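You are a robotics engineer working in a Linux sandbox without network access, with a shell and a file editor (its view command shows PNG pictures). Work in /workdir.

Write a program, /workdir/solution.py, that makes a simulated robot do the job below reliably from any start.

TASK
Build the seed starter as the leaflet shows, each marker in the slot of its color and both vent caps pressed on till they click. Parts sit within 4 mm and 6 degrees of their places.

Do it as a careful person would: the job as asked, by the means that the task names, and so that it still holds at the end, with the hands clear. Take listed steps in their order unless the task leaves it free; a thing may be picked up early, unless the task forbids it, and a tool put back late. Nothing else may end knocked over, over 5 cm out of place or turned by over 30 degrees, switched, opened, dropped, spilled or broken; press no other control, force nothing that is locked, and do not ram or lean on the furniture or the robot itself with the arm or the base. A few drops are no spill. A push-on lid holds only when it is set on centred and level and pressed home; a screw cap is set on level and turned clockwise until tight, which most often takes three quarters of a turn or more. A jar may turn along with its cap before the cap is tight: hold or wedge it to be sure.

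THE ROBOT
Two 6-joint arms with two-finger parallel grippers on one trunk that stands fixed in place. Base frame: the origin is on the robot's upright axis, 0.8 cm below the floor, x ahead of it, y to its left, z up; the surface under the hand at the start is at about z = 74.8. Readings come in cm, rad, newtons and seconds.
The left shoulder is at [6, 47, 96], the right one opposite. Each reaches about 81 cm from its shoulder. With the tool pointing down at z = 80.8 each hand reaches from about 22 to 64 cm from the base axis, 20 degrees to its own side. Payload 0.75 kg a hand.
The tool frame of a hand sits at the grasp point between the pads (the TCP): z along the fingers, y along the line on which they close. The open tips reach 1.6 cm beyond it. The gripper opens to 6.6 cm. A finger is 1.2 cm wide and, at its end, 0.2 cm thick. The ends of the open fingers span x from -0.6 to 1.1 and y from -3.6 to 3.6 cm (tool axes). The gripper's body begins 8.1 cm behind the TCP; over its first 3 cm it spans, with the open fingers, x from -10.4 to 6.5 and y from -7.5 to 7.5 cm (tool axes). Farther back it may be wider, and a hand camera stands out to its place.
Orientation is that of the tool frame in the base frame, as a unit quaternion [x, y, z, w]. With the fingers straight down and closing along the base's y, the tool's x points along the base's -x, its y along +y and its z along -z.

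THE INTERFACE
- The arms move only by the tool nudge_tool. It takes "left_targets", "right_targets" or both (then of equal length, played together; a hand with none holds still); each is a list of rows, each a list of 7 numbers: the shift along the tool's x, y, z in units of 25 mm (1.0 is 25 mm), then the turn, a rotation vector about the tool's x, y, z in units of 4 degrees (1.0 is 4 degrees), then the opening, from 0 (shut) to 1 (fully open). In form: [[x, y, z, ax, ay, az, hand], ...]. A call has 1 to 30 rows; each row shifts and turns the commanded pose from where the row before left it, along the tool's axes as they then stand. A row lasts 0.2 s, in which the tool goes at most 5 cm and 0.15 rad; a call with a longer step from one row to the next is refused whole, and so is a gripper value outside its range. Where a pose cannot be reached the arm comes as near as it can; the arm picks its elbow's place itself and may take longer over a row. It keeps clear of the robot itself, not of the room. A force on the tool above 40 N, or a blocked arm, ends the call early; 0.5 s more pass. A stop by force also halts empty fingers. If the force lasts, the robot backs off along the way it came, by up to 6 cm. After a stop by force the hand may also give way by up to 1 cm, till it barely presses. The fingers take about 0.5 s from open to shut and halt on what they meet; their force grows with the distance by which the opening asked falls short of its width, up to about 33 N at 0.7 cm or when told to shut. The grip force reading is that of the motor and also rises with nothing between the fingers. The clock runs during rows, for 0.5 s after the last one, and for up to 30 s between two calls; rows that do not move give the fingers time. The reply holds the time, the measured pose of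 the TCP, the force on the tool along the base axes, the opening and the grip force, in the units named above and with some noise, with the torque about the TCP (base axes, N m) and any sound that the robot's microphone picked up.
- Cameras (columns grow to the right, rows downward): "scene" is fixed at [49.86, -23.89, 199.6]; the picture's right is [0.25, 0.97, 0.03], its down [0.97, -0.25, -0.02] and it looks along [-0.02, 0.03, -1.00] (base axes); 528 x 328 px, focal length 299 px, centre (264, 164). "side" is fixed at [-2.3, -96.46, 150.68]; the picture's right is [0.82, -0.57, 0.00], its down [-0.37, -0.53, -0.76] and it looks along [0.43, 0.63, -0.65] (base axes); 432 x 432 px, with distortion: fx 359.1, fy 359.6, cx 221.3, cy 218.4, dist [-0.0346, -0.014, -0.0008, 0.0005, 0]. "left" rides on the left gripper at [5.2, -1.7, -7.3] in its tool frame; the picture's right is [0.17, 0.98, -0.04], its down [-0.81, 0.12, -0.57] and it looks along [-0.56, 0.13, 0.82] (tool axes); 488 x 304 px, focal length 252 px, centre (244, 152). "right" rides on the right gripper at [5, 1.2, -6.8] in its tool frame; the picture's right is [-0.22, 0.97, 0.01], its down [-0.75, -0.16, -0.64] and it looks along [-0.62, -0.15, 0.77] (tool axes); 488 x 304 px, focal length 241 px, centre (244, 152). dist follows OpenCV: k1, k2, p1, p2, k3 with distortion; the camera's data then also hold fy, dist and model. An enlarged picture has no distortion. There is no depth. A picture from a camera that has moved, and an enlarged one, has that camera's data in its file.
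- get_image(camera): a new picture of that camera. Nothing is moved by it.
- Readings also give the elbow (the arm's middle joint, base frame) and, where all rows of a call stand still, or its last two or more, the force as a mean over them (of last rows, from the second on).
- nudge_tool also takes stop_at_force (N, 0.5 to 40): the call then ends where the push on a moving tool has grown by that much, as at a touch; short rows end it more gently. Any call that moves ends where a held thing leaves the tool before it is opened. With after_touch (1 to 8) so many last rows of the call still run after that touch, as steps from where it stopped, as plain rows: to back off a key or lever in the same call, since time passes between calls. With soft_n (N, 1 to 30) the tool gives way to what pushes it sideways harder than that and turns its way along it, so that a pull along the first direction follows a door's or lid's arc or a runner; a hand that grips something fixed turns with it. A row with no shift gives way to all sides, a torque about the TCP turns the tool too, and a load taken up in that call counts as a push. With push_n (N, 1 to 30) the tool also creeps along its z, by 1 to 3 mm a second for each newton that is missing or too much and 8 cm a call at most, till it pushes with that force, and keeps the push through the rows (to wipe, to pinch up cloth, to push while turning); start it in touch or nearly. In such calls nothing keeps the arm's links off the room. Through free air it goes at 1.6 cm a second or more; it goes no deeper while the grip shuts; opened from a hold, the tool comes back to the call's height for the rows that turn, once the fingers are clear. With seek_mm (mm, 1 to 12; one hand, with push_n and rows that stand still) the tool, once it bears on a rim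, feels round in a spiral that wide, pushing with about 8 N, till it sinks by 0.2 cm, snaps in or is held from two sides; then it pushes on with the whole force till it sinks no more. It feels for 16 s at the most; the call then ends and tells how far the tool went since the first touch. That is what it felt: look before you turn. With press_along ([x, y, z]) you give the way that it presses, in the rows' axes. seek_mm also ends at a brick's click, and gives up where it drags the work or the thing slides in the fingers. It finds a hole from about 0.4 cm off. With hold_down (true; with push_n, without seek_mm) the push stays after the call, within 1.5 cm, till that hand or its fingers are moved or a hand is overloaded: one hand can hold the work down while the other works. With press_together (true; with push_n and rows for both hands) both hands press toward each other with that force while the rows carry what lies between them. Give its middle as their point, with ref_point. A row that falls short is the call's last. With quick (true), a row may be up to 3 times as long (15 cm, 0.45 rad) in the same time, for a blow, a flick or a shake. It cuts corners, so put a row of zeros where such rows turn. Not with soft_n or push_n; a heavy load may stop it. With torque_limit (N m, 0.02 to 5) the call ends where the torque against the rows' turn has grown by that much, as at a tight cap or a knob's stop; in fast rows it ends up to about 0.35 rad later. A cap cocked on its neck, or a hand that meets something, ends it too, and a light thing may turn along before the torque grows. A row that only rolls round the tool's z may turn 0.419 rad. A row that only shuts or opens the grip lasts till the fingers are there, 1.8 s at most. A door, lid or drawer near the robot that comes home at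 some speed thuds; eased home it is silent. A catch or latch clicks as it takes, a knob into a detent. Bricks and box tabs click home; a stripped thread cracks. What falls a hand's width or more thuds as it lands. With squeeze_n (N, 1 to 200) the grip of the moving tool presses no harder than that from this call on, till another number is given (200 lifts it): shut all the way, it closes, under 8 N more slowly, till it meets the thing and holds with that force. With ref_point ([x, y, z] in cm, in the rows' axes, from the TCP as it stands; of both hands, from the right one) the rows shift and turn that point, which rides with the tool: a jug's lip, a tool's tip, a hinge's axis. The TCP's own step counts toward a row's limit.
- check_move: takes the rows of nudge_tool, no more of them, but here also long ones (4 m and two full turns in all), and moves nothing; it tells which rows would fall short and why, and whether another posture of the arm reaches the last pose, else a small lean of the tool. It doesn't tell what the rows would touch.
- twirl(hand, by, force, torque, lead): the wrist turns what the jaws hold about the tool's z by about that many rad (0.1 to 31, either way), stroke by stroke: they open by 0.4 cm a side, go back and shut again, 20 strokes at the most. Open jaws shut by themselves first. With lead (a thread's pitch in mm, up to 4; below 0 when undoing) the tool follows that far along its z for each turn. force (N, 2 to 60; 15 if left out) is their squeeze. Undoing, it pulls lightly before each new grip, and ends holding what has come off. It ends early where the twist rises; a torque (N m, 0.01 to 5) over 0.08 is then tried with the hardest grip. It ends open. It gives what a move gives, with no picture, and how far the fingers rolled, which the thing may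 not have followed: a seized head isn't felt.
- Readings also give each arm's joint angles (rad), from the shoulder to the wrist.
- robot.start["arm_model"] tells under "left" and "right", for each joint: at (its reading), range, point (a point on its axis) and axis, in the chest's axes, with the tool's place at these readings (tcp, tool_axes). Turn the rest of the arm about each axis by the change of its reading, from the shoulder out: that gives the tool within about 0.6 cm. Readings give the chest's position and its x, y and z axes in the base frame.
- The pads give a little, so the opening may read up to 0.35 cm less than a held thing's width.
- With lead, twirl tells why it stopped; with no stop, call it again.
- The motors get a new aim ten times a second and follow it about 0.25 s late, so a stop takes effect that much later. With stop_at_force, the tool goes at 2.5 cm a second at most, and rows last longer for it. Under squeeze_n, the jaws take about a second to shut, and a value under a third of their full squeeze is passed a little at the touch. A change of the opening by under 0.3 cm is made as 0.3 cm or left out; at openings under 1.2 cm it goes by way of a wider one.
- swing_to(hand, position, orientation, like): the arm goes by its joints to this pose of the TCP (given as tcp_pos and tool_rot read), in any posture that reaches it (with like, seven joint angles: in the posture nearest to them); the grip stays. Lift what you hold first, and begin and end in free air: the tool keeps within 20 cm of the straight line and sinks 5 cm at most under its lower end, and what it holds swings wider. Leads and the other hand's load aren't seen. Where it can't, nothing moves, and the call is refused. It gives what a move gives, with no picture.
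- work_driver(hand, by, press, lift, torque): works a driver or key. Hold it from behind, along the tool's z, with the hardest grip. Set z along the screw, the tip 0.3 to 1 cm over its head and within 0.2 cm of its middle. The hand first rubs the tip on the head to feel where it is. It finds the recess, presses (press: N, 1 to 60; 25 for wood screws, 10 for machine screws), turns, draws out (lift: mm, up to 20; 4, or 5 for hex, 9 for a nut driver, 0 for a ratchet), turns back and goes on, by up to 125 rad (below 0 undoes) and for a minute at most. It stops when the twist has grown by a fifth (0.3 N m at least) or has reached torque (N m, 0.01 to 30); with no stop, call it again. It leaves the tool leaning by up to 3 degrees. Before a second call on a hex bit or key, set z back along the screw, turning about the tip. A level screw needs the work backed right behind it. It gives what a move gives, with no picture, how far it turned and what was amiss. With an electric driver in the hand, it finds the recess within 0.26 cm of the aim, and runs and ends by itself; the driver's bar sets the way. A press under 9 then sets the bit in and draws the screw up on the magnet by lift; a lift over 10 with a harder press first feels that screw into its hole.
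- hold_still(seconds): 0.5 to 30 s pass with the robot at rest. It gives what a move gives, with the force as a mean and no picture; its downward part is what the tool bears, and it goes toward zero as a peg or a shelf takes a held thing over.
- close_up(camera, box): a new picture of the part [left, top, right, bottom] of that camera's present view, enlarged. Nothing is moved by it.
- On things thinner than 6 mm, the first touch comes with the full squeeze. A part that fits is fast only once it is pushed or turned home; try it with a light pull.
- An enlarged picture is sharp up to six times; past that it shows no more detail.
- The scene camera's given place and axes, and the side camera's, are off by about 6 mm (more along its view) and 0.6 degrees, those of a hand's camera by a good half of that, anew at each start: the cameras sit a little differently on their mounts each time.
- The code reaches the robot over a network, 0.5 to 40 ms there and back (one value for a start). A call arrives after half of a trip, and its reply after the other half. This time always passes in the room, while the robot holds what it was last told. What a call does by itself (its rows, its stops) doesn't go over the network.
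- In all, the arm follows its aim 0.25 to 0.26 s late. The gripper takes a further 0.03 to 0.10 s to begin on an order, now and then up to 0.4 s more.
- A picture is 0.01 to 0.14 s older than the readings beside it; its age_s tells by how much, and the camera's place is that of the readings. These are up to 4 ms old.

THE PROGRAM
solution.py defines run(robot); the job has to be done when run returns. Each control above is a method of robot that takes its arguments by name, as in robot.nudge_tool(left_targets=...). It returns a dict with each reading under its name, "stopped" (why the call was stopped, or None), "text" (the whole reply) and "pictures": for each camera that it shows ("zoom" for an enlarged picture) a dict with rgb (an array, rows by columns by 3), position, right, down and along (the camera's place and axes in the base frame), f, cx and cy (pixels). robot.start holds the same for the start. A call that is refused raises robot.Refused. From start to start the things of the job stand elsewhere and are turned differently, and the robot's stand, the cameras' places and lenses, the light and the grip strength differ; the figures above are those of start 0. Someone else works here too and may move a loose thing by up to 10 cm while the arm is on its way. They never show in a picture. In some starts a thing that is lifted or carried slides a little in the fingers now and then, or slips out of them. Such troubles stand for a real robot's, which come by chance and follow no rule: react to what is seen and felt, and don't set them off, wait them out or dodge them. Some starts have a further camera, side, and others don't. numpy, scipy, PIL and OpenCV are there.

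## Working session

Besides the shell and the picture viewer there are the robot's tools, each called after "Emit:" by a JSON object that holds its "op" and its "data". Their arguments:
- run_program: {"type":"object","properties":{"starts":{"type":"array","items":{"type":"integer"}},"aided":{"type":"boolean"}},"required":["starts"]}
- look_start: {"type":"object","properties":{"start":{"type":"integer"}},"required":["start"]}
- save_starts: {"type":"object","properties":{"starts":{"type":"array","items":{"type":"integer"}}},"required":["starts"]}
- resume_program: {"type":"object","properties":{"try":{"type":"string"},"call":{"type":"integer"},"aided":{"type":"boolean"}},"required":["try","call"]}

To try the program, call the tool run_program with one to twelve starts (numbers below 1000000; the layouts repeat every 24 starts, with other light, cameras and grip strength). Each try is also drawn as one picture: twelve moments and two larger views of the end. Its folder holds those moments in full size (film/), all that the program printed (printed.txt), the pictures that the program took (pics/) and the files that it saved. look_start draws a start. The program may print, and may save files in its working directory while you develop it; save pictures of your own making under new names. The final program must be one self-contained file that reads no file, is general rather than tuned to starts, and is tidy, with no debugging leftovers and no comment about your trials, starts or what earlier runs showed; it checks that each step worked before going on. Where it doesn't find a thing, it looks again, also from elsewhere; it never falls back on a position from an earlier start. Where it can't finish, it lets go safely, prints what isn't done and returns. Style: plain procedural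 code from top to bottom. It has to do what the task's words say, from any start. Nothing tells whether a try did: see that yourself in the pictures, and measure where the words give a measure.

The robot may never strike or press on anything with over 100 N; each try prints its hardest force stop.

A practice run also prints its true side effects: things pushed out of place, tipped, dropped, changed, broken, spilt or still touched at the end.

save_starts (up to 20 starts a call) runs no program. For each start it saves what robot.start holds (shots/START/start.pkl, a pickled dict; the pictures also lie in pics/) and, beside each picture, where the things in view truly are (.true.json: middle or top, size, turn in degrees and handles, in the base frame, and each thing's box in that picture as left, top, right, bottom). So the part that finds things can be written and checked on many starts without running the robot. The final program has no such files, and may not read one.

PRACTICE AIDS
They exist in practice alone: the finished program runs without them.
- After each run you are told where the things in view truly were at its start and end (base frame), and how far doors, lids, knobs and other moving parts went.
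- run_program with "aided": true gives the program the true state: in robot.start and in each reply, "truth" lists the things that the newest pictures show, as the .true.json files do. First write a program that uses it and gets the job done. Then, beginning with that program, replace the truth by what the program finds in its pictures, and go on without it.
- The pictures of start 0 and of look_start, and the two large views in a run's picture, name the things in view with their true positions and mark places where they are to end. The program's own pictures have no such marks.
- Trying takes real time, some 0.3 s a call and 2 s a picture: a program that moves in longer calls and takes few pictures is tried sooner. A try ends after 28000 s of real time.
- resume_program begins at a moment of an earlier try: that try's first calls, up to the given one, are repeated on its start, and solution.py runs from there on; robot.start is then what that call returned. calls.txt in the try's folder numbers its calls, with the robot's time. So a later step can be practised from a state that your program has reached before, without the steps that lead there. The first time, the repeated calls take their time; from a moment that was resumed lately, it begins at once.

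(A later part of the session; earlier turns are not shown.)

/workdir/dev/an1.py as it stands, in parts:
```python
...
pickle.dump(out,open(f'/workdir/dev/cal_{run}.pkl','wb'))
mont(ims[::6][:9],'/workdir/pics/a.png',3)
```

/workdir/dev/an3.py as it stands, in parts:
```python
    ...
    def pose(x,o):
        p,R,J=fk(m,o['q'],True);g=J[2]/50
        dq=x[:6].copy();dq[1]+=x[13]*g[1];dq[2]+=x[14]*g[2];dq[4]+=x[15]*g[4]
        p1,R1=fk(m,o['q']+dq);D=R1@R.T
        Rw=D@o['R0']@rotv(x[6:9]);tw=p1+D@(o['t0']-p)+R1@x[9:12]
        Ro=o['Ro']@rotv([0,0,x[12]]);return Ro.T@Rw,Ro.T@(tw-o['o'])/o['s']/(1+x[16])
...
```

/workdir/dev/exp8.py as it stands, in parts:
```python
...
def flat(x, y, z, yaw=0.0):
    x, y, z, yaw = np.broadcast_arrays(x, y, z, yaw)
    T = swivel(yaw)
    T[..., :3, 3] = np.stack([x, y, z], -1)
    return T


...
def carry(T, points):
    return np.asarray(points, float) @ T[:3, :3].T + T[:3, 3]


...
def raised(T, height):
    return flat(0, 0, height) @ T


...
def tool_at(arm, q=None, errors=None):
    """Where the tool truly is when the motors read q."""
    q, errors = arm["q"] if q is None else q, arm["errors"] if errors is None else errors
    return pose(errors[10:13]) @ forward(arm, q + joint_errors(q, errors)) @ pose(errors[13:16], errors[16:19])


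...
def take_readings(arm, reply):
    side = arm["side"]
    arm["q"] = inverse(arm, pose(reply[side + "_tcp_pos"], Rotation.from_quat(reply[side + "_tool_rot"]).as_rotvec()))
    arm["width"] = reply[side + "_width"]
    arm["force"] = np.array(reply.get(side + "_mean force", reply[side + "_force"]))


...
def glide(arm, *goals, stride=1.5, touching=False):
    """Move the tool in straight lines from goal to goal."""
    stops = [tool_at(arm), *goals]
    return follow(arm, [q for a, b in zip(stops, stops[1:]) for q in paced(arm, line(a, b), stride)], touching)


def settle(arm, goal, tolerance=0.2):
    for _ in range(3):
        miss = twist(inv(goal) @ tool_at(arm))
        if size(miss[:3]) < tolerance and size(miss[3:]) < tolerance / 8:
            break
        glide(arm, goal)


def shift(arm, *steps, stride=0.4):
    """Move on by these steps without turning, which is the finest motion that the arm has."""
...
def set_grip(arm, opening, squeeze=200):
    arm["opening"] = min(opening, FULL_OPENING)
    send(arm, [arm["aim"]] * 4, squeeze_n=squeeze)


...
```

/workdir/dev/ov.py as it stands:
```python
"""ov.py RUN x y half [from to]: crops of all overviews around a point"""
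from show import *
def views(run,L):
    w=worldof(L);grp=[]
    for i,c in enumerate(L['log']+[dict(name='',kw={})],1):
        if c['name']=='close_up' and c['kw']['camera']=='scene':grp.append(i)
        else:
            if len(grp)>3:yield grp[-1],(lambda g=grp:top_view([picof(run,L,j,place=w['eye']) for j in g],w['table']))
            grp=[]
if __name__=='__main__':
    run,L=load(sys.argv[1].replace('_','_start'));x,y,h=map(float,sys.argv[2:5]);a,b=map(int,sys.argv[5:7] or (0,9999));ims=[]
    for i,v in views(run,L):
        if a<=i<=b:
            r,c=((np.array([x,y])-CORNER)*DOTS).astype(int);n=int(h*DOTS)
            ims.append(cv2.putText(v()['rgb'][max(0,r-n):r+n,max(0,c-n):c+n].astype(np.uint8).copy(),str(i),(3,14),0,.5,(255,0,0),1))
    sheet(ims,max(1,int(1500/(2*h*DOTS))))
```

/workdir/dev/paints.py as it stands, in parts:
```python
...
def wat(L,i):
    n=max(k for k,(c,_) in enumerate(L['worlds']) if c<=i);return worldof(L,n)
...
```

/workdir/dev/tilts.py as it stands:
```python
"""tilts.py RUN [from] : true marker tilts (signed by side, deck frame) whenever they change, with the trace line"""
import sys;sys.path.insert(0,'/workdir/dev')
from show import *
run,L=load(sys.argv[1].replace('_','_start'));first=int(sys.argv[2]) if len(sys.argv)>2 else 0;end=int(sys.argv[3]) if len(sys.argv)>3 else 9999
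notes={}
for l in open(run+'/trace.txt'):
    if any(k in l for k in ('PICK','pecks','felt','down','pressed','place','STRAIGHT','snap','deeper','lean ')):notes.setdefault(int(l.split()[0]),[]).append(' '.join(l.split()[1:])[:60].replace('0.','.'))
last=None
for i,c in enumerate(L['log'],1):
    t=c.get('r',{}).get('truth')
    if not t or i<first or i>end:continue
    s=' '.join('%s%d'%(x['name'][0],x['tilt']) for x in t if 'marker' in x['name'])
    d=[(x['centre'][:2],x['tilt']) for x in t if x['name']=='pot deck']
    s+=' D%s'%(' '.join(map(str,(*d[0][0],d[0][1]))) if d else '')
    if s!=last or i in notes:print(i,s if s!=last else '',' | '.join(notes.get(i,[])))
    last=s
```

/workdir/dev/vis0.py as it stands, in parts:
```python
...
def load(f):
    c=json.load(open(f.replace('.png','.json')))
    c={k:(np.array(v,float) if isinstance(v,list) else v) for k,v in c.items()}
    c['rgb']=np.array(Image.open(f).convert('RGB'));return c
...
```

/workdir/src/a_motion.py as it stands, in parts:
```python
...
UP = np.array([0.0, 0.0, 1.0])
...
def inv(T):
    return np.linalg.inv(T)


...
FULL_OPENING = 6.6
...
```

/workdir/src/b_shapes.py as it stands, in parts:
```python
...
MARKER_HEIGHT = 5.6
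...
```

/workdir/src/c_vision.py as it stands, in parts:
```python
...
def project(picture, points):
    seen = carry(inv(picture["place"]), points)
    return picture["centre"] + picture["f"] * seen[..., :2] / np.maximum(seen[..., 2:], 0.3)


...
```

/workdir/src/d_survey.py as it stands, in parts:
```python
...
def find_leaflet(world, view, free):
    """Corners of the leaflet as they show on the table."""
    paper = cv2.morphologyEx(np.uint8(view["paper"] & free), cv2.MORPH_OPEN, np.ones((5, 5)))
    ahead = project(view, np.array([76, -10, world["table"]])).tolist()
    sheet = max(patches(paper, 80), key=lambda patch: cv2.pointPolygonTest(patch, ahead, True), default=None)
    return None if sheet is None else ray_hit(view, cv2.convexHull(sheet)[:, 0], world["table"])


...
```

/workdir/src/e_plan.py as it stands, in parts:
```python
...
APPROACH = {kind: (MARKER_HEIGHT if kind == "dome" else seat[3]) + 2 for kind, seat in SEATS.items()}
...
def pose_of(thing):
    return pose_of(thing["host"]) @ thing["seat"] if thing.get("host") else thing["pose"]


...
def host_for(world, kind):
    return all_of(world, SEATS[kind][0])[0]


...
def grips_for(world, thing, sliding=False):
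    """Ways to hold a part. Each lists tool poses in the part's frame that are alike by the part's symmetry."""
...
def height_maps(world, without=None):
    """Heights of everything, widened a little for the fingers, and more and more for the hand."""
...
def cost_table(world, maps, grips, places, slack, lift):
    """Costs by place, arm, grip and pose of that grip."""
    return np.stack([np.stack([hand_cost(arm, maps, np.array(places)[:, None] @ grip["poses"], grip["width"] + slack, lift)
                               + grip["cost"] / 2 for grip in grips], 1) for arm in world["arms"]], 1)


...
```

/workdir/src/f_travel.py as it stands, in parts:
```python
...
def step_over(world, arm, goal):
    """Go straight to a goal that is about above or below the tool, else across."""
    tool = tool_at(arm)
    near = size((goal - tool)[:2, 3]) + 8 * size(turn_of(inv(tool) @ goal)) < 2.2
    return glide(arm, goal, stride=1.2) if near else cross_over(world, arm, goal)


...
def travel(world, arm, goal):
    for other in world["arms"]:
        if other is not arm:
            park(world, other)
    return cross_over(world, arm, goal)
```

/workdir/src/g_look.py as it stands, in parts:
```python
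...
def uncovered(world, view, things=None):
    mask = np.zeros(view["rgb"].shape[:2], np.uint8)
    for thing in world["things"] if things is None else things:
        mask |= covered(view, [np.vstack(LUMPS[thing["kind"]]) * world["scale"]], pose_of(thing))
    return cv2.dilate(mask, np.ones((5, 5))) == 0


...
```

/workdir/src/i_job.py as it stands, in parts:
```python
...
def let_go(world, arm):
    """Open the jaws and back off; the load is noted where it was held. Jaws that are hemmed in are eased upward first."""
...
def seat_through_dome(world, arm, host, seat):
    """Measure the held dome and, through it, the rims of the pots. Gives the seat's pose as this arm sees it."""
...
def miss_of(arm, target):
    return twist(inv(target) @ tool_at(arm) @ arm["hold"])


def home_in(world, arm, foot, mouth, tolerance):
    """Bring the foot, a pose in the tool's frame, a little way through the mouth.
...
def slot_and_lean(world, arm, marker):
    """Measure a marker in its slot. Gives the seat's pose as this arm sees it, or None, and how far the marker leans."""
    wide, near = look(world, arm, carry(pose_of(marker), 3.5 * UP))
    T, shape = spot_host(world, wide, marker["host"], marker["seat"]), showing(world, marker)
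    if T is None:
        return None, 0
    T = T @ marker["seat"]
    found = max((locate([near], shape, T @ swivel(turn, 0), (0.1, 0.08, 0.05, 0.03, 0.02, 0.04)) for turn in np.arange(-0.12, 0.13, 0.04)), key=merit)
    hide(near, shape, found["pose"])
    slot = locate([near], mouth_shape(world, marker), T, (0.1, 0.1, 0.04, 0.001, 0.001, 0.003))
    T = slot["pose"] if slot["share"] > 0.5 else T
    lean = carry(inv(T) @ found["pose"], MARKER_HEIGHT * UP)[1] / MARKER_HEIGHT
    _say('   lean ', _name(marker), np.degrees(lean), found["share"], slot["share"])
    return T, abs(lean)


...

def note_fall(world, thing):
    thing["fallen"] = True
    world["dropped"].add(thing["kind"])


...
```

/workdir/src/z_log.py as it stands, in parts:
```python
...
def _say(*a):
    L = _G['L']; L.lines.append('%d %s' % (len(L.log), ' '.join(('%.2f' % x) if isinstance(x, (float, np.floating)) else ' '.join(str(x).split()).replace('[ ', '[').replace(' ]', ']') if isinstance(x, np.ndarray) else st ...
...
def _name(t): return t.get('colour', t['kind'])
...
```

```bash
cd /workdir && python3 dev/tilts.py 054_118 | cut -c1-150 | awk 'length($0)>34 || NR%6==0' | head -90
```

```text
17  fit#12 slot_and_lean 1.00 51 [.05 .05 .] [-. -. .2] | lean orange -5.81 .89 1.00
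22  pecks 3 bite [.05 -.02 -.42] [-8. 1. .]
23 t6 s6 b6 c2 r6 D42.7 -6.2 0 lean shut .41 [.1 -.04 .07 . . -.]
24 t6 s6 b6 c6 r6 D42.7 -6.2 0 
27  fit#21 slot_and_lean 1.00 51 [.04 .05 .] [-. -. .1] | lean orange -5.67 .86 1.00
34  pecks 5 bite [.15 -.11 -.42] [-6. 7. .]
35 t6 s6 b6 c4 r6 D42.7 -6.2 0 lean shut .41 [.21 -.24 .13 -.01 -. -.]
39  fit#30 slot_and_lean 1.00 51 [.03 .07 .] [-. -. .1] | lean orange -5.68 .86 1.00
49  pecks 8 bite [-.08 .12 -.44] [-8. 11. 1.]
50 t6 s6 b6 c3 r6 D42.7 -6.2 0 lean shut .41 [. -.15 .06 -. -. -.01]
56  fit#39 slot_and_lean 1.00 55 [. -.04 .02] [. -. .1] | lean pink -5.74 .76 1.00
61  pecks 3 bite [.21 .27 -.22] [-1. -1. 3.]
62 t6 s6 b6 c0 r4 D42.7 -6.2 0 lean shut .41 [.19 .27 .28 .01 -.01 .]
66  fit#48 slot_and_lean 1.00 65 [-. -.03 .02] [. . .1] | lean pink 5.32 .68 1.00
74  pecks 6 bite [.25 .39 -.24] [. 2. 2.]
75 t6 s6 b6 c0 r5 D42.6 -6.2 0 lean shut .41 [.25 .37 .29 .01 -.01 -.]
79  fit#57 slot_and_lean 1.00 50 [-.01 -.02 .01] [-. -. .1 | lean pink 4.31 .60 1.00
83  pecks 2 bite [.02 -.05 -.58] [-6. -1. -.]
84 t6 s6 b6 c0 r0 D42.6 -6.2 0 lean shut .39 [-. -. -.04 . . -.]
89  fit#66 slot_and_lean 1.00 53 [.11 -.09 .03] [. -. .1] | lean lime -5.53 .79 1.00
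97  pecks 6 bite [.04 .12 -.43] [-4. -4. 1.]
98 t6 s6 b2 c0 r6 D42.6 -6.2 0 lean shut .39 [.05 .13 .09 . . .01]
102  fit#75 slot_and_lean .92 44 [.14 -.05 .01] [. . .1] | lean lime 5.75 .88 .92
107  pecks 3 bite [.06 .03 -.51] [-4. -6. -.]
108 t6 s6 b0 c0 r6 D42.6 -6.2 0 lean shut .36 [.09 .06 .02 -. -. -.]
112  fit#84 slot_and_lean .94 45 [.12 -.05 .01] [. . .1] | lean lime 5.94 .71 .94
117  pecks 3 bite [-.01 .12 -.45] [-5. -5. 1.]
118 t6 s6 b3 c0 r6 D42.6 -6.2 0 lean shut .35 [.03 .16 .08 . . -.]
123  fit#93 slot_and_lean .90 44 [.01 -.14 .01] [-. -. .1] | lean blue 5.67 .88 .90
134  pecks 9 bite [.04 .15 -.42] [-4. -8. 1.]
135  lean shut .34 [.08 .21 .13 -. -. -.]
139  fit#102 slot_and_lean 1.00 55 [.03 -.1 .01] [-. . .2] | lean blue 2.82 .80 1.00 | STRAIGHT red right .03
142  fit#111 slot_and_lean .90 47 [.02 .01 .02] [-. -. .1] | lean red -5.69 .85 .90
147  pecks 3 bite [.08 .06 -.4] [-9. -8. -1.]
148 t3 s6 b4 c0 r6 D42.6 -6.2 0 lean shut .48 [.14 .11 .17 . -. -.]
149 t4 s6 b4 c0 r6 D42.6 -6.2 0 
152  fit#120 slot_and_lean .96 53 [.04 -. .01] [-. . .1] | lean red 3.29 .82 .96
165  pecks 11 bite [-.01 .04 -.56] [-8. -7. 1.]
166 t2 s6 b4 c0 r6 D42.6 -6.2 0 lean shut .35 [-.01 .08 -.05 -. . .]
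170  fit#129 slot_and_lean .95 40 [.06 -.02 .01] [-. . .1] | lean red 5.69 .86 .95
174  pecks 2 bite [.14 .21 -.4] [-6. -5. 1.]
175 t2 s6 b4 c0 r6 D42.6 -6.2 0 lean shut .32 [.15 .17 .12 . -. .]
180  fit#138 slot_and_lean .89 58 [.03 .02 .02] [. -. .] | lean yellow 5.89 .83 .89
188  pecks 6 bite [.02 .13 -.58] [-6. -7. 1.]
189 t1 s3 b4 c0 r6 D42.6 -6.2 0 lean shut .42 [.01 .16 -.04 -. .01 -.]
193  fit#147 slot_and_lean .88 44 [.04 .03 .02] [-. -. .] | lean yellow 5.71 .77 .88
198  pecks 3 bite [.1 .15 -.54] [-4. -4. 2.]
199 t0 s5 b4 c0 r6 D42.6 -6.2 0 lean shut .43 [.26 .28 .01 . -.01 .]
200 t0 s6 b4 c0 r6 D42.6 -6.2 0 
203  fit#156 slot_and_lean .83 39 [.04 .03 .01] [-. -. .] | lean yellow 5.92 .71 .83
210  pecks 5 bite [.01 .08 -.62] [-5. -6. 2.]
211 t0 s4 b4 c0 r6 D42.6 -6.2 0 lean shut .46 [.07 .14 -.04 -. . -.]
215  PICK dome right [7. -33.] lean .38 w 1.49 to 0
233  pecks 2 bite [.03 .05 -.68] [-6. -9. -2.]
237 t0 s6 b6 c6 r6 D42.6 -6.1 0 pecks 2 bite [.09 .25 -.35] [-4. -4. 1.]
238 t0 s6 b6 c6 r7 D42.7 -6.1 0 down [.24 .31 .06] [1. 1. 6.]
243  place ok
256  PICK cap left [39. 11.] lean .38 w 3.07 to 0
273  pecks 3 bite [.08 -.02 -.32] [-5. 9. .]
274 t0 s6 b6 c6 r6 D42.7 -6.2 0 down [.13 -.04 .08] [3. -5. 6.]
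284 t0 s6 b6 c6 r6 D42.7 -6.2 0 pecks 3 bite [.05 -.18 -.1] [-7. 11. 2.]
285  pressed [-.02 -.18 -.15] [4. -5. 12.]
286 t0 s6 b6 c6 r6 D42.6 -6.2 0 pressed [-.11 -.09 -.21] [1. -2. 15.]
287 t0 s7 b7 c6 r7 D42.6 -6.1 0 TEXT heard: snap | pressed [-.07 -. -.28] [. -. 18.]
291  place ok | PICK cap right [47. -21.] lean .25 w 3.07 to 1
309  pecks 2 bite [.03 .08 -.6] [-9. -9. -.]
310 t0 s7 b7 c6 r7 D42.7 -6.0 0 down [.12 .24 .13] [4. 3. 11.]
319 t0 s6 b6 c6 r6 D42.7 -6.1 0 pecks 2 bite [.08 .18 -.13] [-7. -1. 2.]
320  pressed [-.01 .24 -.23] [-5. -6. 1.]
321 t6 s6 b6 c6 r6 D42.6 -6.1 0 TEXT heard: snap | pressed [.03 .15 -.29] [-3. -4. 14.]
323 t6 s6 b6 c6 r6 D42.7 -6.1 0 
```

```bash
cd /workdir && python3 dev/tilts.py 054_118 0 240 | sed -E 's/fit#[^|]*\|//; s/D42.. -6.. //; s/pecks.*//' | awk 'NF>1' | cut -c1-75 | tr '\n' ';' | sed 's/lean //g; s/  / /g'
```

```text
1 t6 s6 b6 c6 r6 0 ;14 STRAIGHT orange left .39;17  orange -5.81 .89 1.00;23 t6 s6 b6 c2 r6 0 shut .41 [.1 -.04 .07 . . -.];24 t6 s6 b6 c6 r6 0 ;27  orange -5.67 .86 1.00;35 t6 s6 b6 c4 r6 0 shut .41 [.21 -.24 .13 -.01 -. -.];36 t6 s6 b6 c6 r6 0 ;39  orange -5.68 .86 1.00;50 t6 s6 b6 c3 r6 0 shut .41 [. -.15 .06 -. -. -.01];51 t6 s6 b6 c1 r6 0 ;52 STRAIGHT pink right .08;56  pink -5.74 .76 1.00;62 t6 s6 b6 c0 r4 0 shut .41 [.19 .27 .28 .01 -.01 .];63 t6 s6 b6 c0 r6 0 ;66  pink 5.32 .68 1.00;75 t6 s6 b6 c0 r5 0 shut .41 [.25 .37 .29 .01 -.01 -.];79  pink 4.31 .60 1.00;84 t6 s6 b6 c0 r0 0 shut .39 [-. -. -.04 . . -.];85 t6 s6 b6 c0 r6 0 ;86 STRAIGHT lime right .04;89  lime -5.53 .79 1.00;98 t6 s6 b2 c0 r6 0 shut .39 [.05 .13 .09 . . .01];99 t6 s6 b6 c0 r6 0 ;102  lime 5.75 .88 .92;108 t6 s6 b0 c0 r6 0 shut .36 [.09 .06 .02 -. -. -.];109 t6 s6 b6 c0 r6 0 ;112  lime 5.94 .71 .94;118 t6 s6 b3 c0 r6 0 shut .35 [.03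 .16 .08 . . -.];119 t6 s6 b4 c0 r6 0 ;120 STRAIGHT blue right .05;123  blue 5.67 .88 .90;135 shut .34 [.08 .21 .13 -. -. -.];139  blue 2.82 .80 1.00 | STRAIGHT red right .03;142  red -5.69 .85 .90;148 t3 s6 b4 c0 r6 0 shut .48 [.14 .11 .17 . -. -.];149 t4 s6 b4 c0 r6 0 ;152  red 3.29 .82 .96;166 t2 s6 b4 c0 r6 0 shut .35 [-.01 .08 -.05 -. . .];167 t6 s6 b4 c0 r6 0 ;170  red 5.69 .86 .95;175 t2 s6 b4 c0 r6 0 shut .32 [.15 .17 .12 . -. .];176 t1 s6 b4 c0 r6 0 ;177 STRAIGHT yellow right .03;180  yellow 5.89 .83 .89;189 t1 s3 b4 c0 r6 0 shut .42 [.01 .16 -.04 -. .01 -.];190 t1 s6 b4 c0 r6 0 ;191 t0 s6 b4 c0 r6 0 ;193  yellow 5.71 .77 .88;199 t0 s5 b4 c0 r6 0 shut .43 [.26 .28 .01 . -.01 .];200 t0 s6 b4 c0 r6 0 ;203  yellow 5.92 .71 .83;211 t0 s4 b4 c0 r6 0 shut .46 [.07 .14 -.04 -. . -.];212 t0 s6 b4 c0 r6 0 ;215 PICK dome right [7. -33.] .38 w 1.49 to 0;235 t0 s6 b6 c0 r5 0 ;236 t1 s6 b6 c1 r6 0 ;237 t0 s6 b6 c6 r6 0 ;238 t0 s6 b6 c6 r7 0 down [.24 .31 .06] [1. 1. 6.];240 t0 s6 b6 c6 r6 0 ;
```

```bash
cd /workdir && ls pics | head -40; ls dev; ls -t pics/*leaf* 2>/dev/null
```

```text
a.png
all0.png
all1.png
b.png
sv24.png
sv25.png
sv26.png
sv27.png
sv28.png
sv29.png
sv30.png
sv31.png
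sv32.png
sv33.png
sv34.png
sv35.png
sv36.png
sv37.png
sv38.png
sv39.png
sv40.png
sv41.png
sv42.png
sv43.png
sv44.png
sv45.png
sv46.png
sv47.png
M.pkl
V.pkl
an1.py
an10.py
an11.py
an12.py
an2.py
an3.py
an4.py
an5.py
an6.py
an7.py
an8.py
an9.py
base0.py
bites.py
c2.py
c3.py
c4.py
cal_005_start0.pkl
cal_005_start3.pkl
cal_005_start7.pkl
conf.py
cs.py
cw.py
d1.py
d2.py
desync.py
desync2.py
dims.py
domeoff.py
ed.py
ends.py
errs.pkl
exp2.py
exp3.py
exp4.py
exp5.py
exp6.py
exp7.py
exp8.py
exp_cal.py
far.py
fit0.py
h1.py
j1.py
j10.py
j2.py
j3.py
j4.py
j5.py
j6.py
j7.py
j8.py
j9.py
jt.py
jt2.py
k1.py
k2.py
kin0.py
m2.py
m3.py
m_finger.py
m_parts.py
mos.py
mp.py
mspot.py
mtest.py
mtest2.py
mtest3.py
opens.py
ov.py
p1.py
p2.py
p3.py
p4.py
paints.py
paints2.py
paints3.py
pp
rack.py
replan.py
resurvey.py
s1.py
s2.py
s3.py
s4.py
seq.py
show.py
slidstat.py
slips.py
sv24.pkl
sv25.pkl
sv26.pkl
sv27.pkl
sv28.pkl
sv29.pkl
sv30.pkl
sv31.pkl
sv32.pkl
sv33.pkl
sv34.pkl
sv35.pkl
sv36.pkl
sv37.pkl
sv38.pkl
sv39.pkl
sv40.pkl
sv41.pkl
sv42.pkl
sv43.pkl
sv44.pkl
sv45.pkl
sv46.pkl
sv47.pkl
tilts.py
tr.py
tv24.pkl
tv25.pkl
tv26.pkl
tv27.pkl
tv28.pkl
tv29.pkl
tv30.pkl
tv31.pkl
tv32.pkl
tv33.pkl
tv34.pkl
tv35.pkl
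tv36.pkl
tv37.pkl
tv38.pkl
tv39.pkl
tv40.pkl
tv41.pkl
tv42.pkl
tv43.pkl
tv44.pkl
tv45.pkl
tv46.pkl
tv47.pkl
vis0.py
wch.py
```

```bash
cd /workdir && cat dev/paints.py | head -30; cat > dev/leaf.py <<'E'
import sys;sys.path.insert(0,'/workdir/dev')
from paints import *
ims=[]
for r in sys.argv[1:]:
    run,L=load(r.replace('_','_start'))
    j,v=list(views(run,L))[1];v=v();w=wat(L,j+12)
    lf=find_leaflet(w,v,v['table']&uncovered(w,v))
    if lf is None:print(r,'none');continue
    px=project(v,lf);a,b=px.min(0).astype(int).clip(0),px.max(0).astype(int)
    im=np.uint8(v['rgb'][a[1]:b[1],a[0]:b[0]].clip(0,255));print(im.shape)
    ims.append(cv2.resize(im,(int(im.shape[1]*520/im.shape[0]),520),interpolation=cv2.INTER_CUBIC))
cv2.imwrite('/workdir/pics/a.png',np.hstack(ims)[:,:,::-1])
E
python3 dev/leaf.py 052_118 052_121
```

```text
from ov import *
np.set_printoptions(precision=2,suppress=True,linewidth=170)
def wat(L,i):
    n=max(k for k,(c,_) in enumerate(L['worlds']) if c<=i);return worldof(L,n)
if __name__=='__main__':
  for r in sys.argv[1:]:
    run,L=load(r.replace('_','_start'));i,v=list(views(run,L))[1];v=v();w=wat(L,i+12)
    med=lambda m:np.median(v['hue'][m>0],axis=0);s=w['scale'];d=all_of(w,'deck')[0]
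    o={c:med(covered(v,[block(2,.4,[.5],x,y)*s],pose_of(d))&~covered(v,[block(1.1,.6,[.5,1.7],x,y)*s],pose_of(d))) for c,(x,y) in zip(COLOURS,SLOTS)}
    P=all_of(w,'pot');o['soil']=med(sum(covered(v,[lathe((1.9,5.65))*s],pose_of(p)) for p in P))
    o['clay']=med(sum(covered(v,[lathe((1.7,0),(2.4,6.2))*s],pose_of(p))&~covered(v,[lathe((2.4,6.2))*s],pose_of(p)) for p in P))
    o['wood']=med(v['plain'])
    print(r,*[k[:2]+str(x).replace('0.','.').replace('  ',' ') for k,x in o.items()])
(247, 507, 3)
(161, 484, 3)
```

View /workdir/pics/a.png

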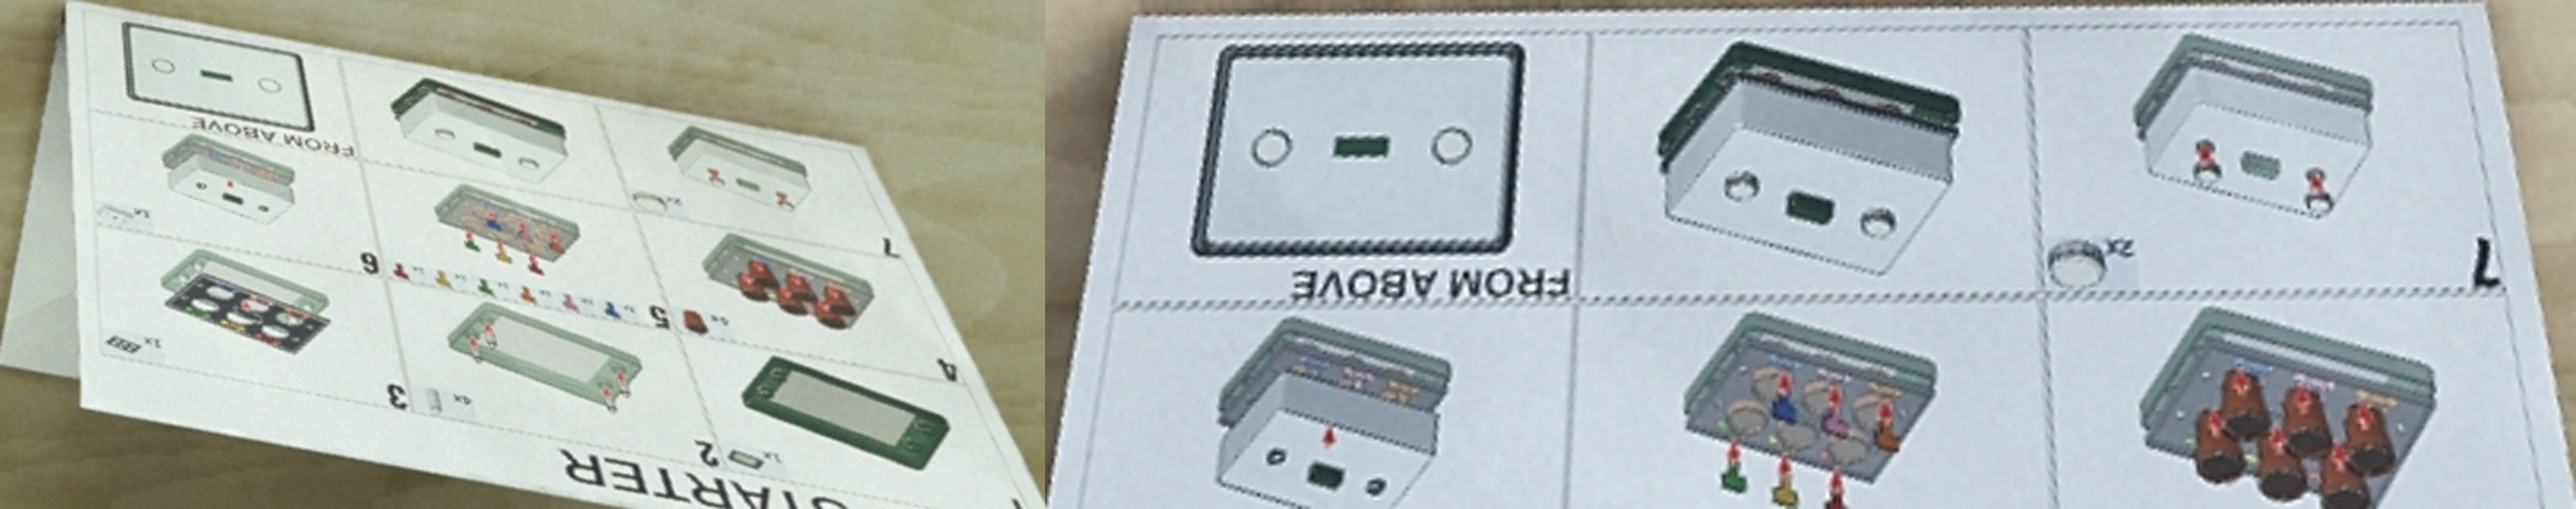

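```bash
cd /workdir && ./ed <<'E'
ed('i',('''    _say('   lean ', _name(marker)''','''def note_fall'''),'''    _say('   lean ', _name(marker)[0], np.degrees(lean).round(1))
    return T, lean


def straighten(world, marker):
    """A marker slumps too far if its foot is against a wall of the slot. Tip it a little the other way with one jaw, which levers the foot to the middle."""
    grips = [dict(grip, poses=raised(grip["poses"], 0.9)) for grip in grips_for(world, marker)]
    costs = cost_table(world, height_maps(world, marker), grips, [pose_of(marker)], 5, 3)[0]
    a, g, k = np.unravel_index(costs.argmin(), costs.shape)
    arm, grip = world["arms"][a], grips[g]["poses"][k]
    arm["opening"] = 4.4
    _say('STRAIGHT', _name(marker), arm["side"][0])
    if not (np.isfinite(costs.min()) and travel(world, arm, pose_of(marker) @ grip @ pose(-2.5 * UP))):
        return
    for attempt in range(5):
        target, lean = slot_and_lean(world, arm, marker)
        if target is None or (attempt and abs(lean) < 0.072):
            break
        side = np.sign(lean)
        settle(arm, target @ flat(0, -side, 0) @ grip, 0.25)
        target = slot_and_lean(world, arm, marker)[0]
        if target is not None:
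            _, aside, height = carry(inv(target) @ tool_at(arm), (0.3, 0, 1.6))
            width = 2 * (0.15 - 0.054 * height - side * aside)
            for opening in (width + 1.2, width + 0.5, width):
                set_grip(arm, opening)
            _say('   lean shut', height, width, arm["width"] - width)
            slot_and_lean(world, arm, marker)
            set_grip(arm, 4.4)
    glide(arm, tool_at(arm) @ pose(-2.5 * UP))


''')
E
grep -n "def note_fall" src/i_job.py; ./mk 052_118 648 052_112 642 052_119 643 052_120 688 052_121 602 052_122 602
cat > tl <<'E'
#!/bin/bash
python3 /workdir/dev/tilts.py "$@" | sed -E 's/fit#[^|]*\|//; s/pecks [0-9]+ (bite [^]]*\]).*/\1/; s/(pressed|down|felt) ([^]]*\]).*/\1/; s/PICK (\w+ \w).*/PICK \1/; s/TEXT heard://' | awk 'NF>1' | cut -c1-80 | tr '\n' ';' | sed 's/lean //g; s/  */ /g; s/ ;/;/g; s/STRAIGHT/\n/g; s/PICK/\nPICK/g'; echo
E
chmod +x tl; sed -i "s/^    s+=' D%s'.*/    s=s.replace(' ','')+(' D%d'%d[0][1] if d and d[0][1] else '')/" dev/tilts.py
```

```text
478:def note_fall(world, thing):
```

Emit:
{"op": "resume_program", "data": {"try": "052_start118", "call": 648, "aided": true}}

```text
start 118: the program ran to its end; ended at 1430 s after 467 calls; force stops 0; side effects: none; picture: runs/055_start118/film.png
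truly, at the start (base frame, cm): water reservoir middle [46.6, -7.1, 76.4], turned 179.0 degrees; deck leg middle [34.3, 7.9, 77.5], turned -126.0 degrees; deck leg middle [43.0, -43.7, 77.5], turned 71.0 degrees; deck leg middle [32.0, -22.1, 77.5], turned 167.0 degrees; deck leg middle [46.8, -28.6, 77.5], turned -133.0 degrees; pot deck middle [55.2, 25.3, 76.2], turned -91.0 degrees; sown pot middle [45.2, 8.2, 77.9], turned -80.0 degrees; tomato marker middle [38.4, -32.6, 78.4], turned -94.0 degrees; sown pot middle [32.9, 23.0, 77.9], turned 136.0 degrees; squash marker middle [39.2, -20.2, 78.4], turned -94.0 degrees; sown pot middle [30.9, 30.6, 77.9], turned 75.0 degrees; basil marker middle [37.5, -40.9, 78.4], turned -94.0 degrees; sown pot middle [47.4, 47.2, 77.9], turned -43.0 degrees; carrot marker middle [38.9, -24.4, 78.4], turned -94.0 degrees; sown pot middle [41.4, 25.9, 77.9], turned -91.0 degrees; radish marker middle [37.8, -36.7, 78.4], turned -94.0 degrees
truly, at the end (base frame, cm): water reservoir middle [42.7, -6.2, 76.4], turned -169.0 degrees; deck leg middle [52.5, -0.7, 77.8], turned -127.0 degrees; deck leg middle [32.9, -11.6, 77.8], turned 75.0 degrees; deck leg middle [31.6, -4.7, 77.8], turned 164.0 degrees; deck leg middle [53.8, -7.7, 77.8], turned -144.0 degrees; pot deck middle [42.8, -6.1, 80.5], turned -169.0 degrees; sown pot middle [49.9, -8.2, 78.3], turned -70.0 degrees; tomato marker middle [50.6, -11.6, 82.5], turned -169.0 degrees; sown pot middle [35.5, -3.8, 78.3], turned 129.0 degrees; squash marker middle [44.2, -13.3, 82.5], turned -169.0 degrees; sown pot middle [43.4, -9.6, 78.3], turned -70.0 degrees; basil marker middle [37.5, -14.1, 82.5], turned -169.0 degrees; sown pot middle [36.8, -10.7, 78.3],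 turned -142.0 degrees; carrot marker middle [48.0, 2.4, 82.5], turned -169.0 degrees; sown pot middle [42.1, -2.6, 78.3], turned -124.0 degrees; radish marker middle [41.4, 1.2, 82.5], turned -169.0 degrees
The seed starter is built.
```

```bash
cd /workdir && ./tl 055_118
```

```text
1 t6s6b6c6r6a6;8 t6s6b6c6r6;10 t6s6b6c6r6a6;14 
 orange l;16 t6s6b6c6r6;17 o -5.70;20 o -5.60;21 t6s6b6c3r6;23 t6s6b6c6r6 shut 4.67 1.59 .01;25 o 5.00;28 o 5.10;31 o 4.90;32 t6s6b6c4r6;33 t6s6b6c6r6;34 shut 4.84 1.65 -.05;36 o -6.00;39 o -6.10;42 o -5.50;43 t6s6b6c2r6;45 t6s6b6c6r6 shut 4.73 1.60 -.00;47 o 5.10;50 o 5.10;53 o 5.00;54 t6s6b6c3r6;55 t6s6b6c6r6;56 shut 4.84 1.52 -.02;58 o -6.00;61 o -6.10;64 o -5.60;65 t6s6b6c0r6;66 t6s6b6c1r6;67 t6s6b6c6r6 shut 4.76 1.58 .02;69 o 4.90;71 
 pink r;74 t6s6b6c6r6a6;75 p -5.70;78 p -6.00;81 shut 4.77 1.81 .00;83 p 5.20;86 p 5.20;91 p 5.20;94 shut 4.99 1.59 .01;96 p -5.80;99 p -5.80;102 p -6.00;105 shut 4.75 2.00 -.00;107 p 5.20;110 p 5.20;114 p 5.20;115 t6s6b6c6r2a6;117 t6s6b6c6r6a6 shut 4.85 1.84 -.03;119 p -5.80;122 p -5.80;125 p -5.90;128 shut 4.69 1.63 -.03;130 p 5.20;132 
 lime r;134 t6s6b6c6r6;135 l -5.50;139 l -5.50;142 shut 4.94 1.65 .04;144 l 5.50;147 l 5.40;150 t6s6b6c6r6a6;151 l 5.20;152 t6s6b5c6r6a6;153 t6s6b6c6r6a6;154 shut 4.65 1.86 .04;156 l -5.40;159 l -5.40;161 t6s6b6c6r6;162 l -5.50;165 shut 4.79 1.70 -.01;167 l 5.50;170 l 5.30;173 t6s6b6c6r6a6;174 l 5.20;175 t6s6b1c6r6a6;177 t6s6b6c6r6a6 shut 4.66 1.72 -.03;179 l -5.40;182 l -5.40;184 t6s6b6c6r6;185 l -5.50;188 shut 4.85 1.63 -.03;190 l 5.40;192 
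 blue r;195 b 5.50;200 b 5.20;203 shut 5.06 1.82 -.01;205 b -5.80;208 b -5.80;211 b -5.80;214 shut 4.51 1.88 .02;216 b 5.40;219 b 5.30;223 b 5.20;226 shut 4.84 1.64 -.02;228 b -5.90;231 b -5.90;235 b -5.80;238 shut 4.55 1.93 -.03;240 b 5.30;243 b 5.30;246 b 5.20;249 shut 5.05 1.66 .03;251 b -5.80;253 
 red r;255 t6s6b6c6r6a6;256 r -5.70;261 r -5.60;262 t2s6b6c6r6a6;264 shut 4.66 1.64 -.04;266 r 1.90;269 r 1.80;270 
 yellow r;273 y 6.00;276 y 5.40;277 t2s3b6c6r6a6;278 t2s6b6c6r6a6;279 shut 4.86 1.71 -.02;281 y -5.40;284 y -5.50;288 y -5.50;289 t2s2b6c6r6a6;291 t2s6b6c6r6a6 shut 4.73 1.50 .00;293 y 5.50;296 y 5.40;300 y 5.30;301 t2s2b6c6r6a6;303 t2s6b6c6r6a6 shut 4.63 1.52 -.02;305 y -5.40;308 y -5.50;311 y -5.40;314 shut 4.63 1.82 -.01;316 y 5.50;319 y 5.40;323 y 5.40;324 t2s4b6c6r6a6;325 t2s6b6c6r6a6;326 shut 4.95 1.70 -.01;328 y -5.40;332 
PICK dome r;349 bite [.18 .21 -.18];356 t6s6b6c6r6a6 bite [.2 .2 -.17];357 t7s6b7c7r7a6;358 felt;360 t6s6b6c6r6a6;372 bite [.18 .22 -.58];377 bite [.1 .22 -.47];378 down;380 t7s6b7c7r7a6;381 t6s6b6c6r6a6;383 place ok;390 t6s6b6c6r6;391 t6s6b6c6r6a6;396 
PICK cap l;413 bite [.06 -.13 -.47];414 down;425 bite [.15 -.19 -.11];426 pressed;427 snap | pressed;428 t6s7b6c6r6a7;429 t6s6b6c6r6a6;431 place ok | 
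PICK cap r;443 t6s6b6c6r6;449 t6s6b6c7r7 bite [.15 .1 -.09];450 t7s6b7c7r7 felt;452 t6s6b6c6r6;459 bite [.16 .12 -.04];460 pressed;461 snap | pressed;465 place ok;
```

```bash
cd /workdir && cat dev/show.py | head -40; grep -E "^(20|25|31|36) " runs/055_start118/trace.txt | grep -E "fit#" | awk '{print $1,$2,$3,$4,$5}' | tr '\n' ';' | sed 's/slot_and_lean//g'
```

```text
"""show.py RUN fit... : draws the fits (prior green, result magenta, screens cyan); 'p12' is a plain picture"""
from dims import *
def load(run):
    run=glob.glob(f'/workdir/runs/{run}')[0];return run,pickle.load(open(run+'/log.pkl','rb'))
def picof(run,L,i,**k):
    while not L['log'][i-1].get('r',{}).get('pictures'):i+=1
    d=dict(list(L['log'][i-1]['r']['pictures'].values())[0])
    ids=[j+1 for j,c in enumerate(L['log']) if c.get('r',{}).get('pictures')]
    fs=sorted((f for f in glob.glob(run+'/pics/*.png') if not os.path.basename(f).startswith('000')),key=lambda f:int(os.path.basename(f).split('_')[0]))
    d['rgb']=np.array(Image.open(fs[ids.index(i)-len(ids)]).convert('RGB'));return dict(make_picture(d),**k)
def picsof(run,L,f):return [picof(run,L,p['id'],place=p['place'],screens=p['screens']) for p in f['pics']]
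def paintfit(p,shape,T0,T1,k=1):
    im=cv2.resize(p['rgb'].astype(np.uint8),None,fx=k,fy=k,interpolation=cv2.INTER_CUBIC)
    for s in p['screens']:cv2.polylines(im,[np.int32(((s[1]+.5)*k).clip(-3000,3000))],True,(0,255,255),1)
    for T,c,sp in((T0,(255,255,0),9),(T1,(255,0,255),3)):
        for q in trace(p,shape,T,sp/k)[1]:
            u,v=((q+.5)*k-.5).round().astype(int);im[v:v+1+(sp>5),u:u+1+(sp>5)]=c
    return im
def sheet(ims,cols=3,out='/workdir/pics/a.png'):
    h,w=np.max([i.shape[:2] for i in ims],0);cols=min(cols,len(ims));S=np.zeros((h*-(-len(ims)//cols),w*cols,3),np.uint8)
    for n,i in enumerate(ims):S[n//cols*h:,n%cols*w:][:i.shape[0],:i.shape[1]]=i
    Image.fromarray(S).save(out)
def worldof(L,n=-1):
    w=pickle.loads(L['worlds'][n][1]);w['scene']=dict(make_picture(L['start']['pictures']['scene']),place=w['eye']);w['reserved']=np.zeros(MAP_CELLS,np.uint8);return w
if __name__=='__main__':
    ims=[]
    for a in sys.argv[1:]:
        if '_' in a:run,L=load(a.replace('_','_start'));continue
        if a[0]=='p':new=[picof(run,L,int(a[1:]))['rgb'].astype(np.uint8)]
        else:
            f=L['fits'][int(a.rstrip('zw'))];ps=picsof(run,L,f);ps=ps[-1:] if a[-1]=='z' else ps[:1] if a[-1]=='w' else ps
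            new=[paintfit(p,f['shape'],f['T'],f['r']['pose']) for p in ps]
        for im in new:ims.append(cv2.putText(im,a,(3,14),0,.5,(255,0,0),1))
    sheet(ims)
20 fit#13 spot_host 0.76 188;20 fit#21  0.92 36;25 fit#22 spot_host 0.75 168;25 fit#30  0.95 35;31 fit#40 spot_host 0.74 195;31 fit#48  1.00 38;36 fit#49 spot_host 0.71 177;36 fit#57  0.97 38;
```

```bash
cd /workdir && python3 dev/show.py 055_118 p19 p24 p35 21 30 57
```

```text
(no output)
```

View /workdir/pics/a.png

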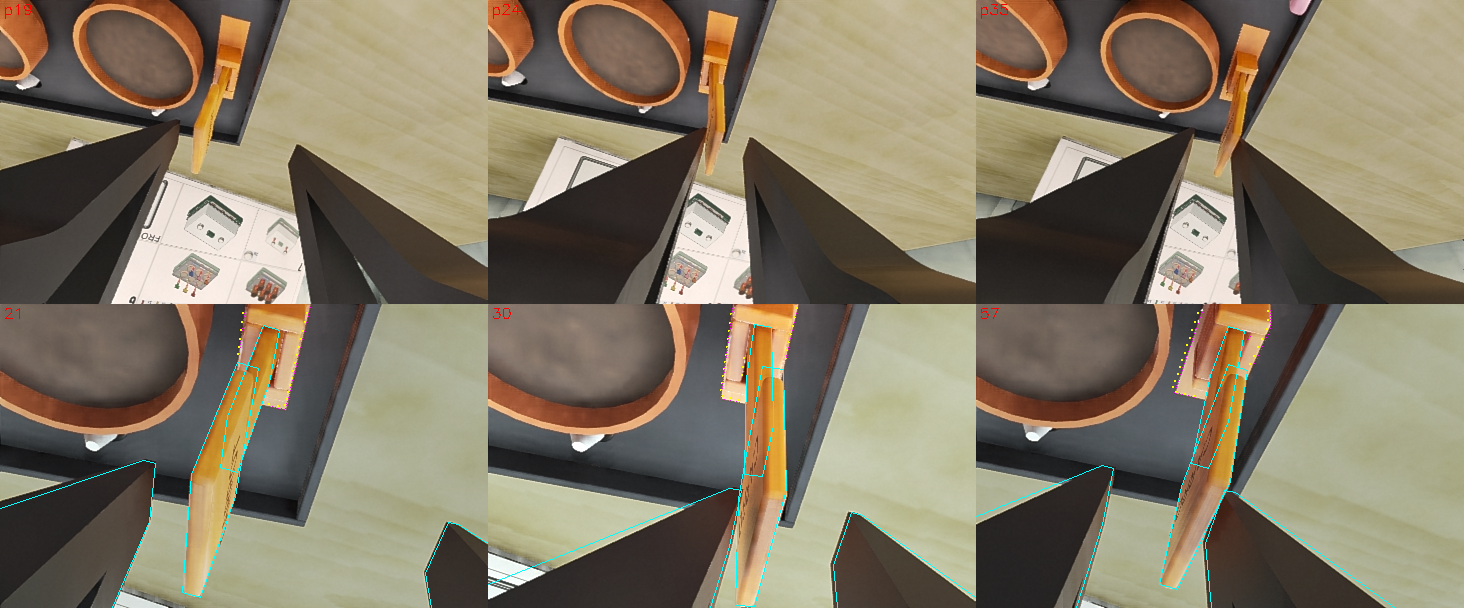

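```bash
cd /workdir && ./ed <<'E'
ed('i',('''        settle(arm, target @ flat(0, -side, 0) @ grip, 0.25)''','''    glide(arm, tool_at(arm) @ pose(-2.5 * UP))'''),'''        settle(arm, target @ grip, 0.25)
        set_grip(arm, 2.6)
        target = slot_and_lean(world, arm, marker)[0]
        for _ in range(0 if target is None else 6):
            _, aside, height = carry(inv(target) @ tool_at(arm), (0.3, 0, 1.6))
            left = side * aside + arm["width"] / 2 - 0.13 + 0.035 * height
            _say('   lean left', left)
            if left < 0.03:
                break
            shift(arm, -side * left * target[:3, 1], stride=0.06)
        slot_and_lean(world, arm, marker)
        set_grip(arm, 4.4)
''')
E
UNTIL=cap ./mk 052_118 648 052_112 642 052_119 643 052_120 688 052_121 602 052_122 602
```

```text
(no output)
```

Emit:
{"op": "resume_program", "data": {"try": "052_start118", "call": 648, "aided": true}}

```text
start 118: the program ran to its end; ended at 1261 s after 286 calls; force stops 0; side effects: none; picture: runs/056_start118/film.png
truly, at the start (base frame, cm): water reservoir middle [46.6, -7.1, 76.4], turned 179.0 degrees; deck leg middle [34.3, 7.9, 77.5], turned -126.0 degrees; deck leg middle [43.0, -43.7, 77.5], turned 71.0 degrees; deck leg middle [32.0, -22.1, 77.5], turned 167.0 degrees; deck leg middle [46.8, -28.6, 77.5], turned -133.0 degrees; pot deck middle [55.2, 25.3, 76.2], turned -91.0 degrees; sown pot middle [45.2, 8.2, 77.9], turned -80.0 degrees; tomato marker middle [38.4, -32.6, 78.4], turned -94.0 degrees; sown pot middle [32.9, 23.0, 77.9], turned 136.0 degrees; squash marker middle [39.2, -20.2, 78.4], turned -94.0 degrees; sown pot middle [30.9, 30.6, 77.9], turned 75.0 degrees; basil marker middle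 [37.5, -40.9, 78.4], turned -94.0 degrees; sown pot middle [47.4, 47.2, 77.9], turned -43.0 degrees; carrot marker middle [38.9, -24.4, 78.4], turned -94.0 degrees; sown pot middle [41.4, 25.9, 77.9], turned -91.0 degrees; radish marker middle [37.8, -36.7, 78.4], turned -94.0 degrees
truly, at the end (base frame, cm): water reservoir middle [42.6, -6.2, 76.4], turned -169.0 degrees; deck leg middle [52.5, -0.7, 77.8], turned -128.0 degrees; deck leg middle [32.8, -11.7, 77.8], turned 74.0 degrees; deck leg middle [31.5, -4.7, 77.8], turned 163.0 degrees; deck leg middle [53.8, -7.7, 77.8], turned -148.0 degrees; pot deck middle [42.7, -6.1, 80.5], turned -169.0 degrees; sown pot middle [49.7, -8.2, 78.4], turned -70.0 degrees; tomato marker middle [50.6, -12.1, 82.5], turned -169.0 degrees; sown pot middle [35.4, -3.9, 78.3], turned 131.0 degrees; squash marker middle [44.1, -13.3, 82.5], turned -169.0 degrees; sown pot middle [43.3, -9.7, 78.3], turned -69.0 degrees; basil marker middle [37.4, -14.1, 82.5], turned -169.0 degrees; sown pot middle [36.7, -10.9, 78.3], turned -139.0 degrees; carrot marker middle [48.0, 2.0, 82.5], turned -169.0 degrees; sown pot middle [42.0, -2.7, 78.3], turned -124.0 degrees; radish marker middle [41.5, 0.7, 82.5], turned -169.0 degrees
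A call was refused: enough
Not built in: 2 x cap
```

```bash
cd /workdir && ./tl 056_118
```

```text
1 t6s6b6c6r6a6;8 t6s6b6c6r6;10 t6s6b6c6r6a6;14 
 orange l;16 t6s6b6c6r6;17 o -5.70;21 o -5.90 | left 1.12;22 left -.02;24 o 5.10;27 o 5.20;31 o 5.00 | left 1.38;32 t6s6b6c3r6 left -.05;34 o -3.30;35 t6s6b6c6r6;37 o -6.10;41 o -5.80 | left 1.38;42 t6s6b6c1r6 left .09;43 t6s6b6c2r6 left -.01;45 o 1.90;46 t6s6b6c3r6;48 o 2.30;49 
 pink r;52 t6s6b6c3r6a6;53 p -5.70;57 p -5.90 | left 1.18;58 left .79;59 left -.09;61 p 5.20;64 p 5.10;70 p 5.30 | left 1.12;71 t6s6b6c3r3a6 left .39;72 t6s6b6c3r2a6 left -.01;74 p -2.20;77 p -2.20;78 
 lime r;80 t6s6b6c3r2;81 l -5.40;85 l -5.50 | left 1.30;86 left .73;87 left -.06;89 l 5.50;92 l 5.40;96 t6s6b6c3r2a6;97 l 5.30 | left 1.41;98 left -.16;100 l -5.50;103 l -5.50;107 t6s6b6c3r2;108 l -5.50 | left 1.29;109 t6s6b1c3r2 left .08;110 t6s6b6c3r2 left -.07;112 l 5.40;115 l 5.40;119 l 5.40 | left 1.36;120 t6s6b1c3r2 left -.01;121 t6s6b1c3r2a6;122 l -1.70;125 l -1.70;126 
 blue r;128 t6s6b1c3r2;129 b 5.20;133 b 5.20 | left 1.40;134 left -.26;136 b -5.90;137 t6s6b6c3r2;139 b -5.80;143 b -5.80 | left 1.50;144 left .06;145 left -.13;147 b 5.30;150 b 5.40;155 b 5.10 | left 1.09;156 left -.15;158 b -5.90;161 b -6.00;165 b -5.90 | left 1.28;166 left .04;167 left -.03;169 b 5.30;172 b 5.30;178 b 5.20 | left 1.44;179 left .39;180 left -.20;182 b 5.30;184 
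 red r;186 t6s6b6c3r2a6;187 r -5.70;192 r -5.70 | left 1.39;193 left .10;194 left .10;195 left -.15;197 r -5.90;200 r -5.60;205 r -5.60 | left 1.46;206 t2s6b6c3r2a6 left .38;207 t6s6b6c3r2a6 left -.02;209 r 5.40;212 r 5.40;216 r 5.50 | left 1.48;217 t2s6b6c3r2a6 left -.05;219 r -2.40;222 r -2.70;223 
 yellow r;226 y 6.00;230 y 5.40 | left 1.31;231 t2s2b6c3r2a6 left .02;233 y -2.30;236 y -2.30;239 
PICK dome r;262 bite [.12 .05 -.38];264 t2s2b6c0r2a6;266 t6s6b7c2r6a7 bite [.08 .15 -.46];267 t6s6b6c2r6a7 down;269 t6s6b6c2r6a6;272 place ok;279 t6s6b6c2r6;280 t6s6b6c2r6a6;286 t6s6b6c2r6;
```

```bash
cd /workdir && ./ed <<'E'
ed('i',('''        settle(arm, target @ grip, 0.25)
        set_grip(arm, 2.6)''','''    glide(arm, tool_at(arm) @ pose(-2.5 * UP))'''),'''        settle(arm, target @ flat(0, -0.7 * side, 0) @ grip, 0.25)
        target = slot_and_lean(world, arm, marker)[0]
        if target is not None:
            aside = carry(inv(target) @ tool_at(arm), (0.3, 0, 1.6))[1]
            width = 2 * (0.13 - side * aside)
            set_grip(arm, width + 1.4)
            rows = [[0.0] * 6 + [w / FULL_OPENING] for w in np.r_[np.linspace(width + 1.4, width, 20), width, width].tolist()]
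            take_readings(arm, arm["robot"].nudge_tool(**{arm["side"] + "_targets": rows}, squeeze_n=2))
            _say('   lean shut', width, arm["width"] - width)
            slot_and_lean(world, arm, marker)
            set_grip(arm, 4.4)
''','''(attempt and abs(lean) < 0.072)''','''abs(lean) < 0.026''',
'''    if kind == "dome":
        over = home_in(world, arm, arm["hold"], raised(target, MARKER_HEIGHT * world["scale"] + 0.4), 0.12)
    else:
        over = step_over(world, arm, raised(target, APPROACH[kind]) @ inv(arm["hold"]))
''','''    if kind == "dome":
        home_in(world, arm, arm["hold"], raised(target, MARKER_HEIGHT * world["scale"] + 0.4), 0.12)
        for _ in range(3):
            home_in(world, arm, arm["hold"], raised(target, 1.9), 0.055)
            seen = seat_through_dome(world, arm, host_for(world, kind), inv(arm["offset"] @ pose_of(host_for(world, kind))) @ target)
            _say('   lean dry', (miss_of(arm, seen) * [1, 1, 1, 8.5, 12, 12]))
            target = seen
        home_in(world, arm, arm["hold"], target @ flat(*-miss_of(arm, target)[:2], 0.85), 0.055)
        _say('   lean wet', (miss_of(arm, target) * [1, 1, 1, 8.5, 12, 12]))
        let_go(world, arm)
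        raise world["robot"].Refused("test")
    else:
        over = step_over(world, arm, raised(target, APPROACH[kind]) @ inv(arm["hold"]))
''')
E
UNTIL=cap ./mk 052_118 648 052_112 642 052_119 643 052_120 688 052_121 602 052_122 602
```

```text
(no output)
```

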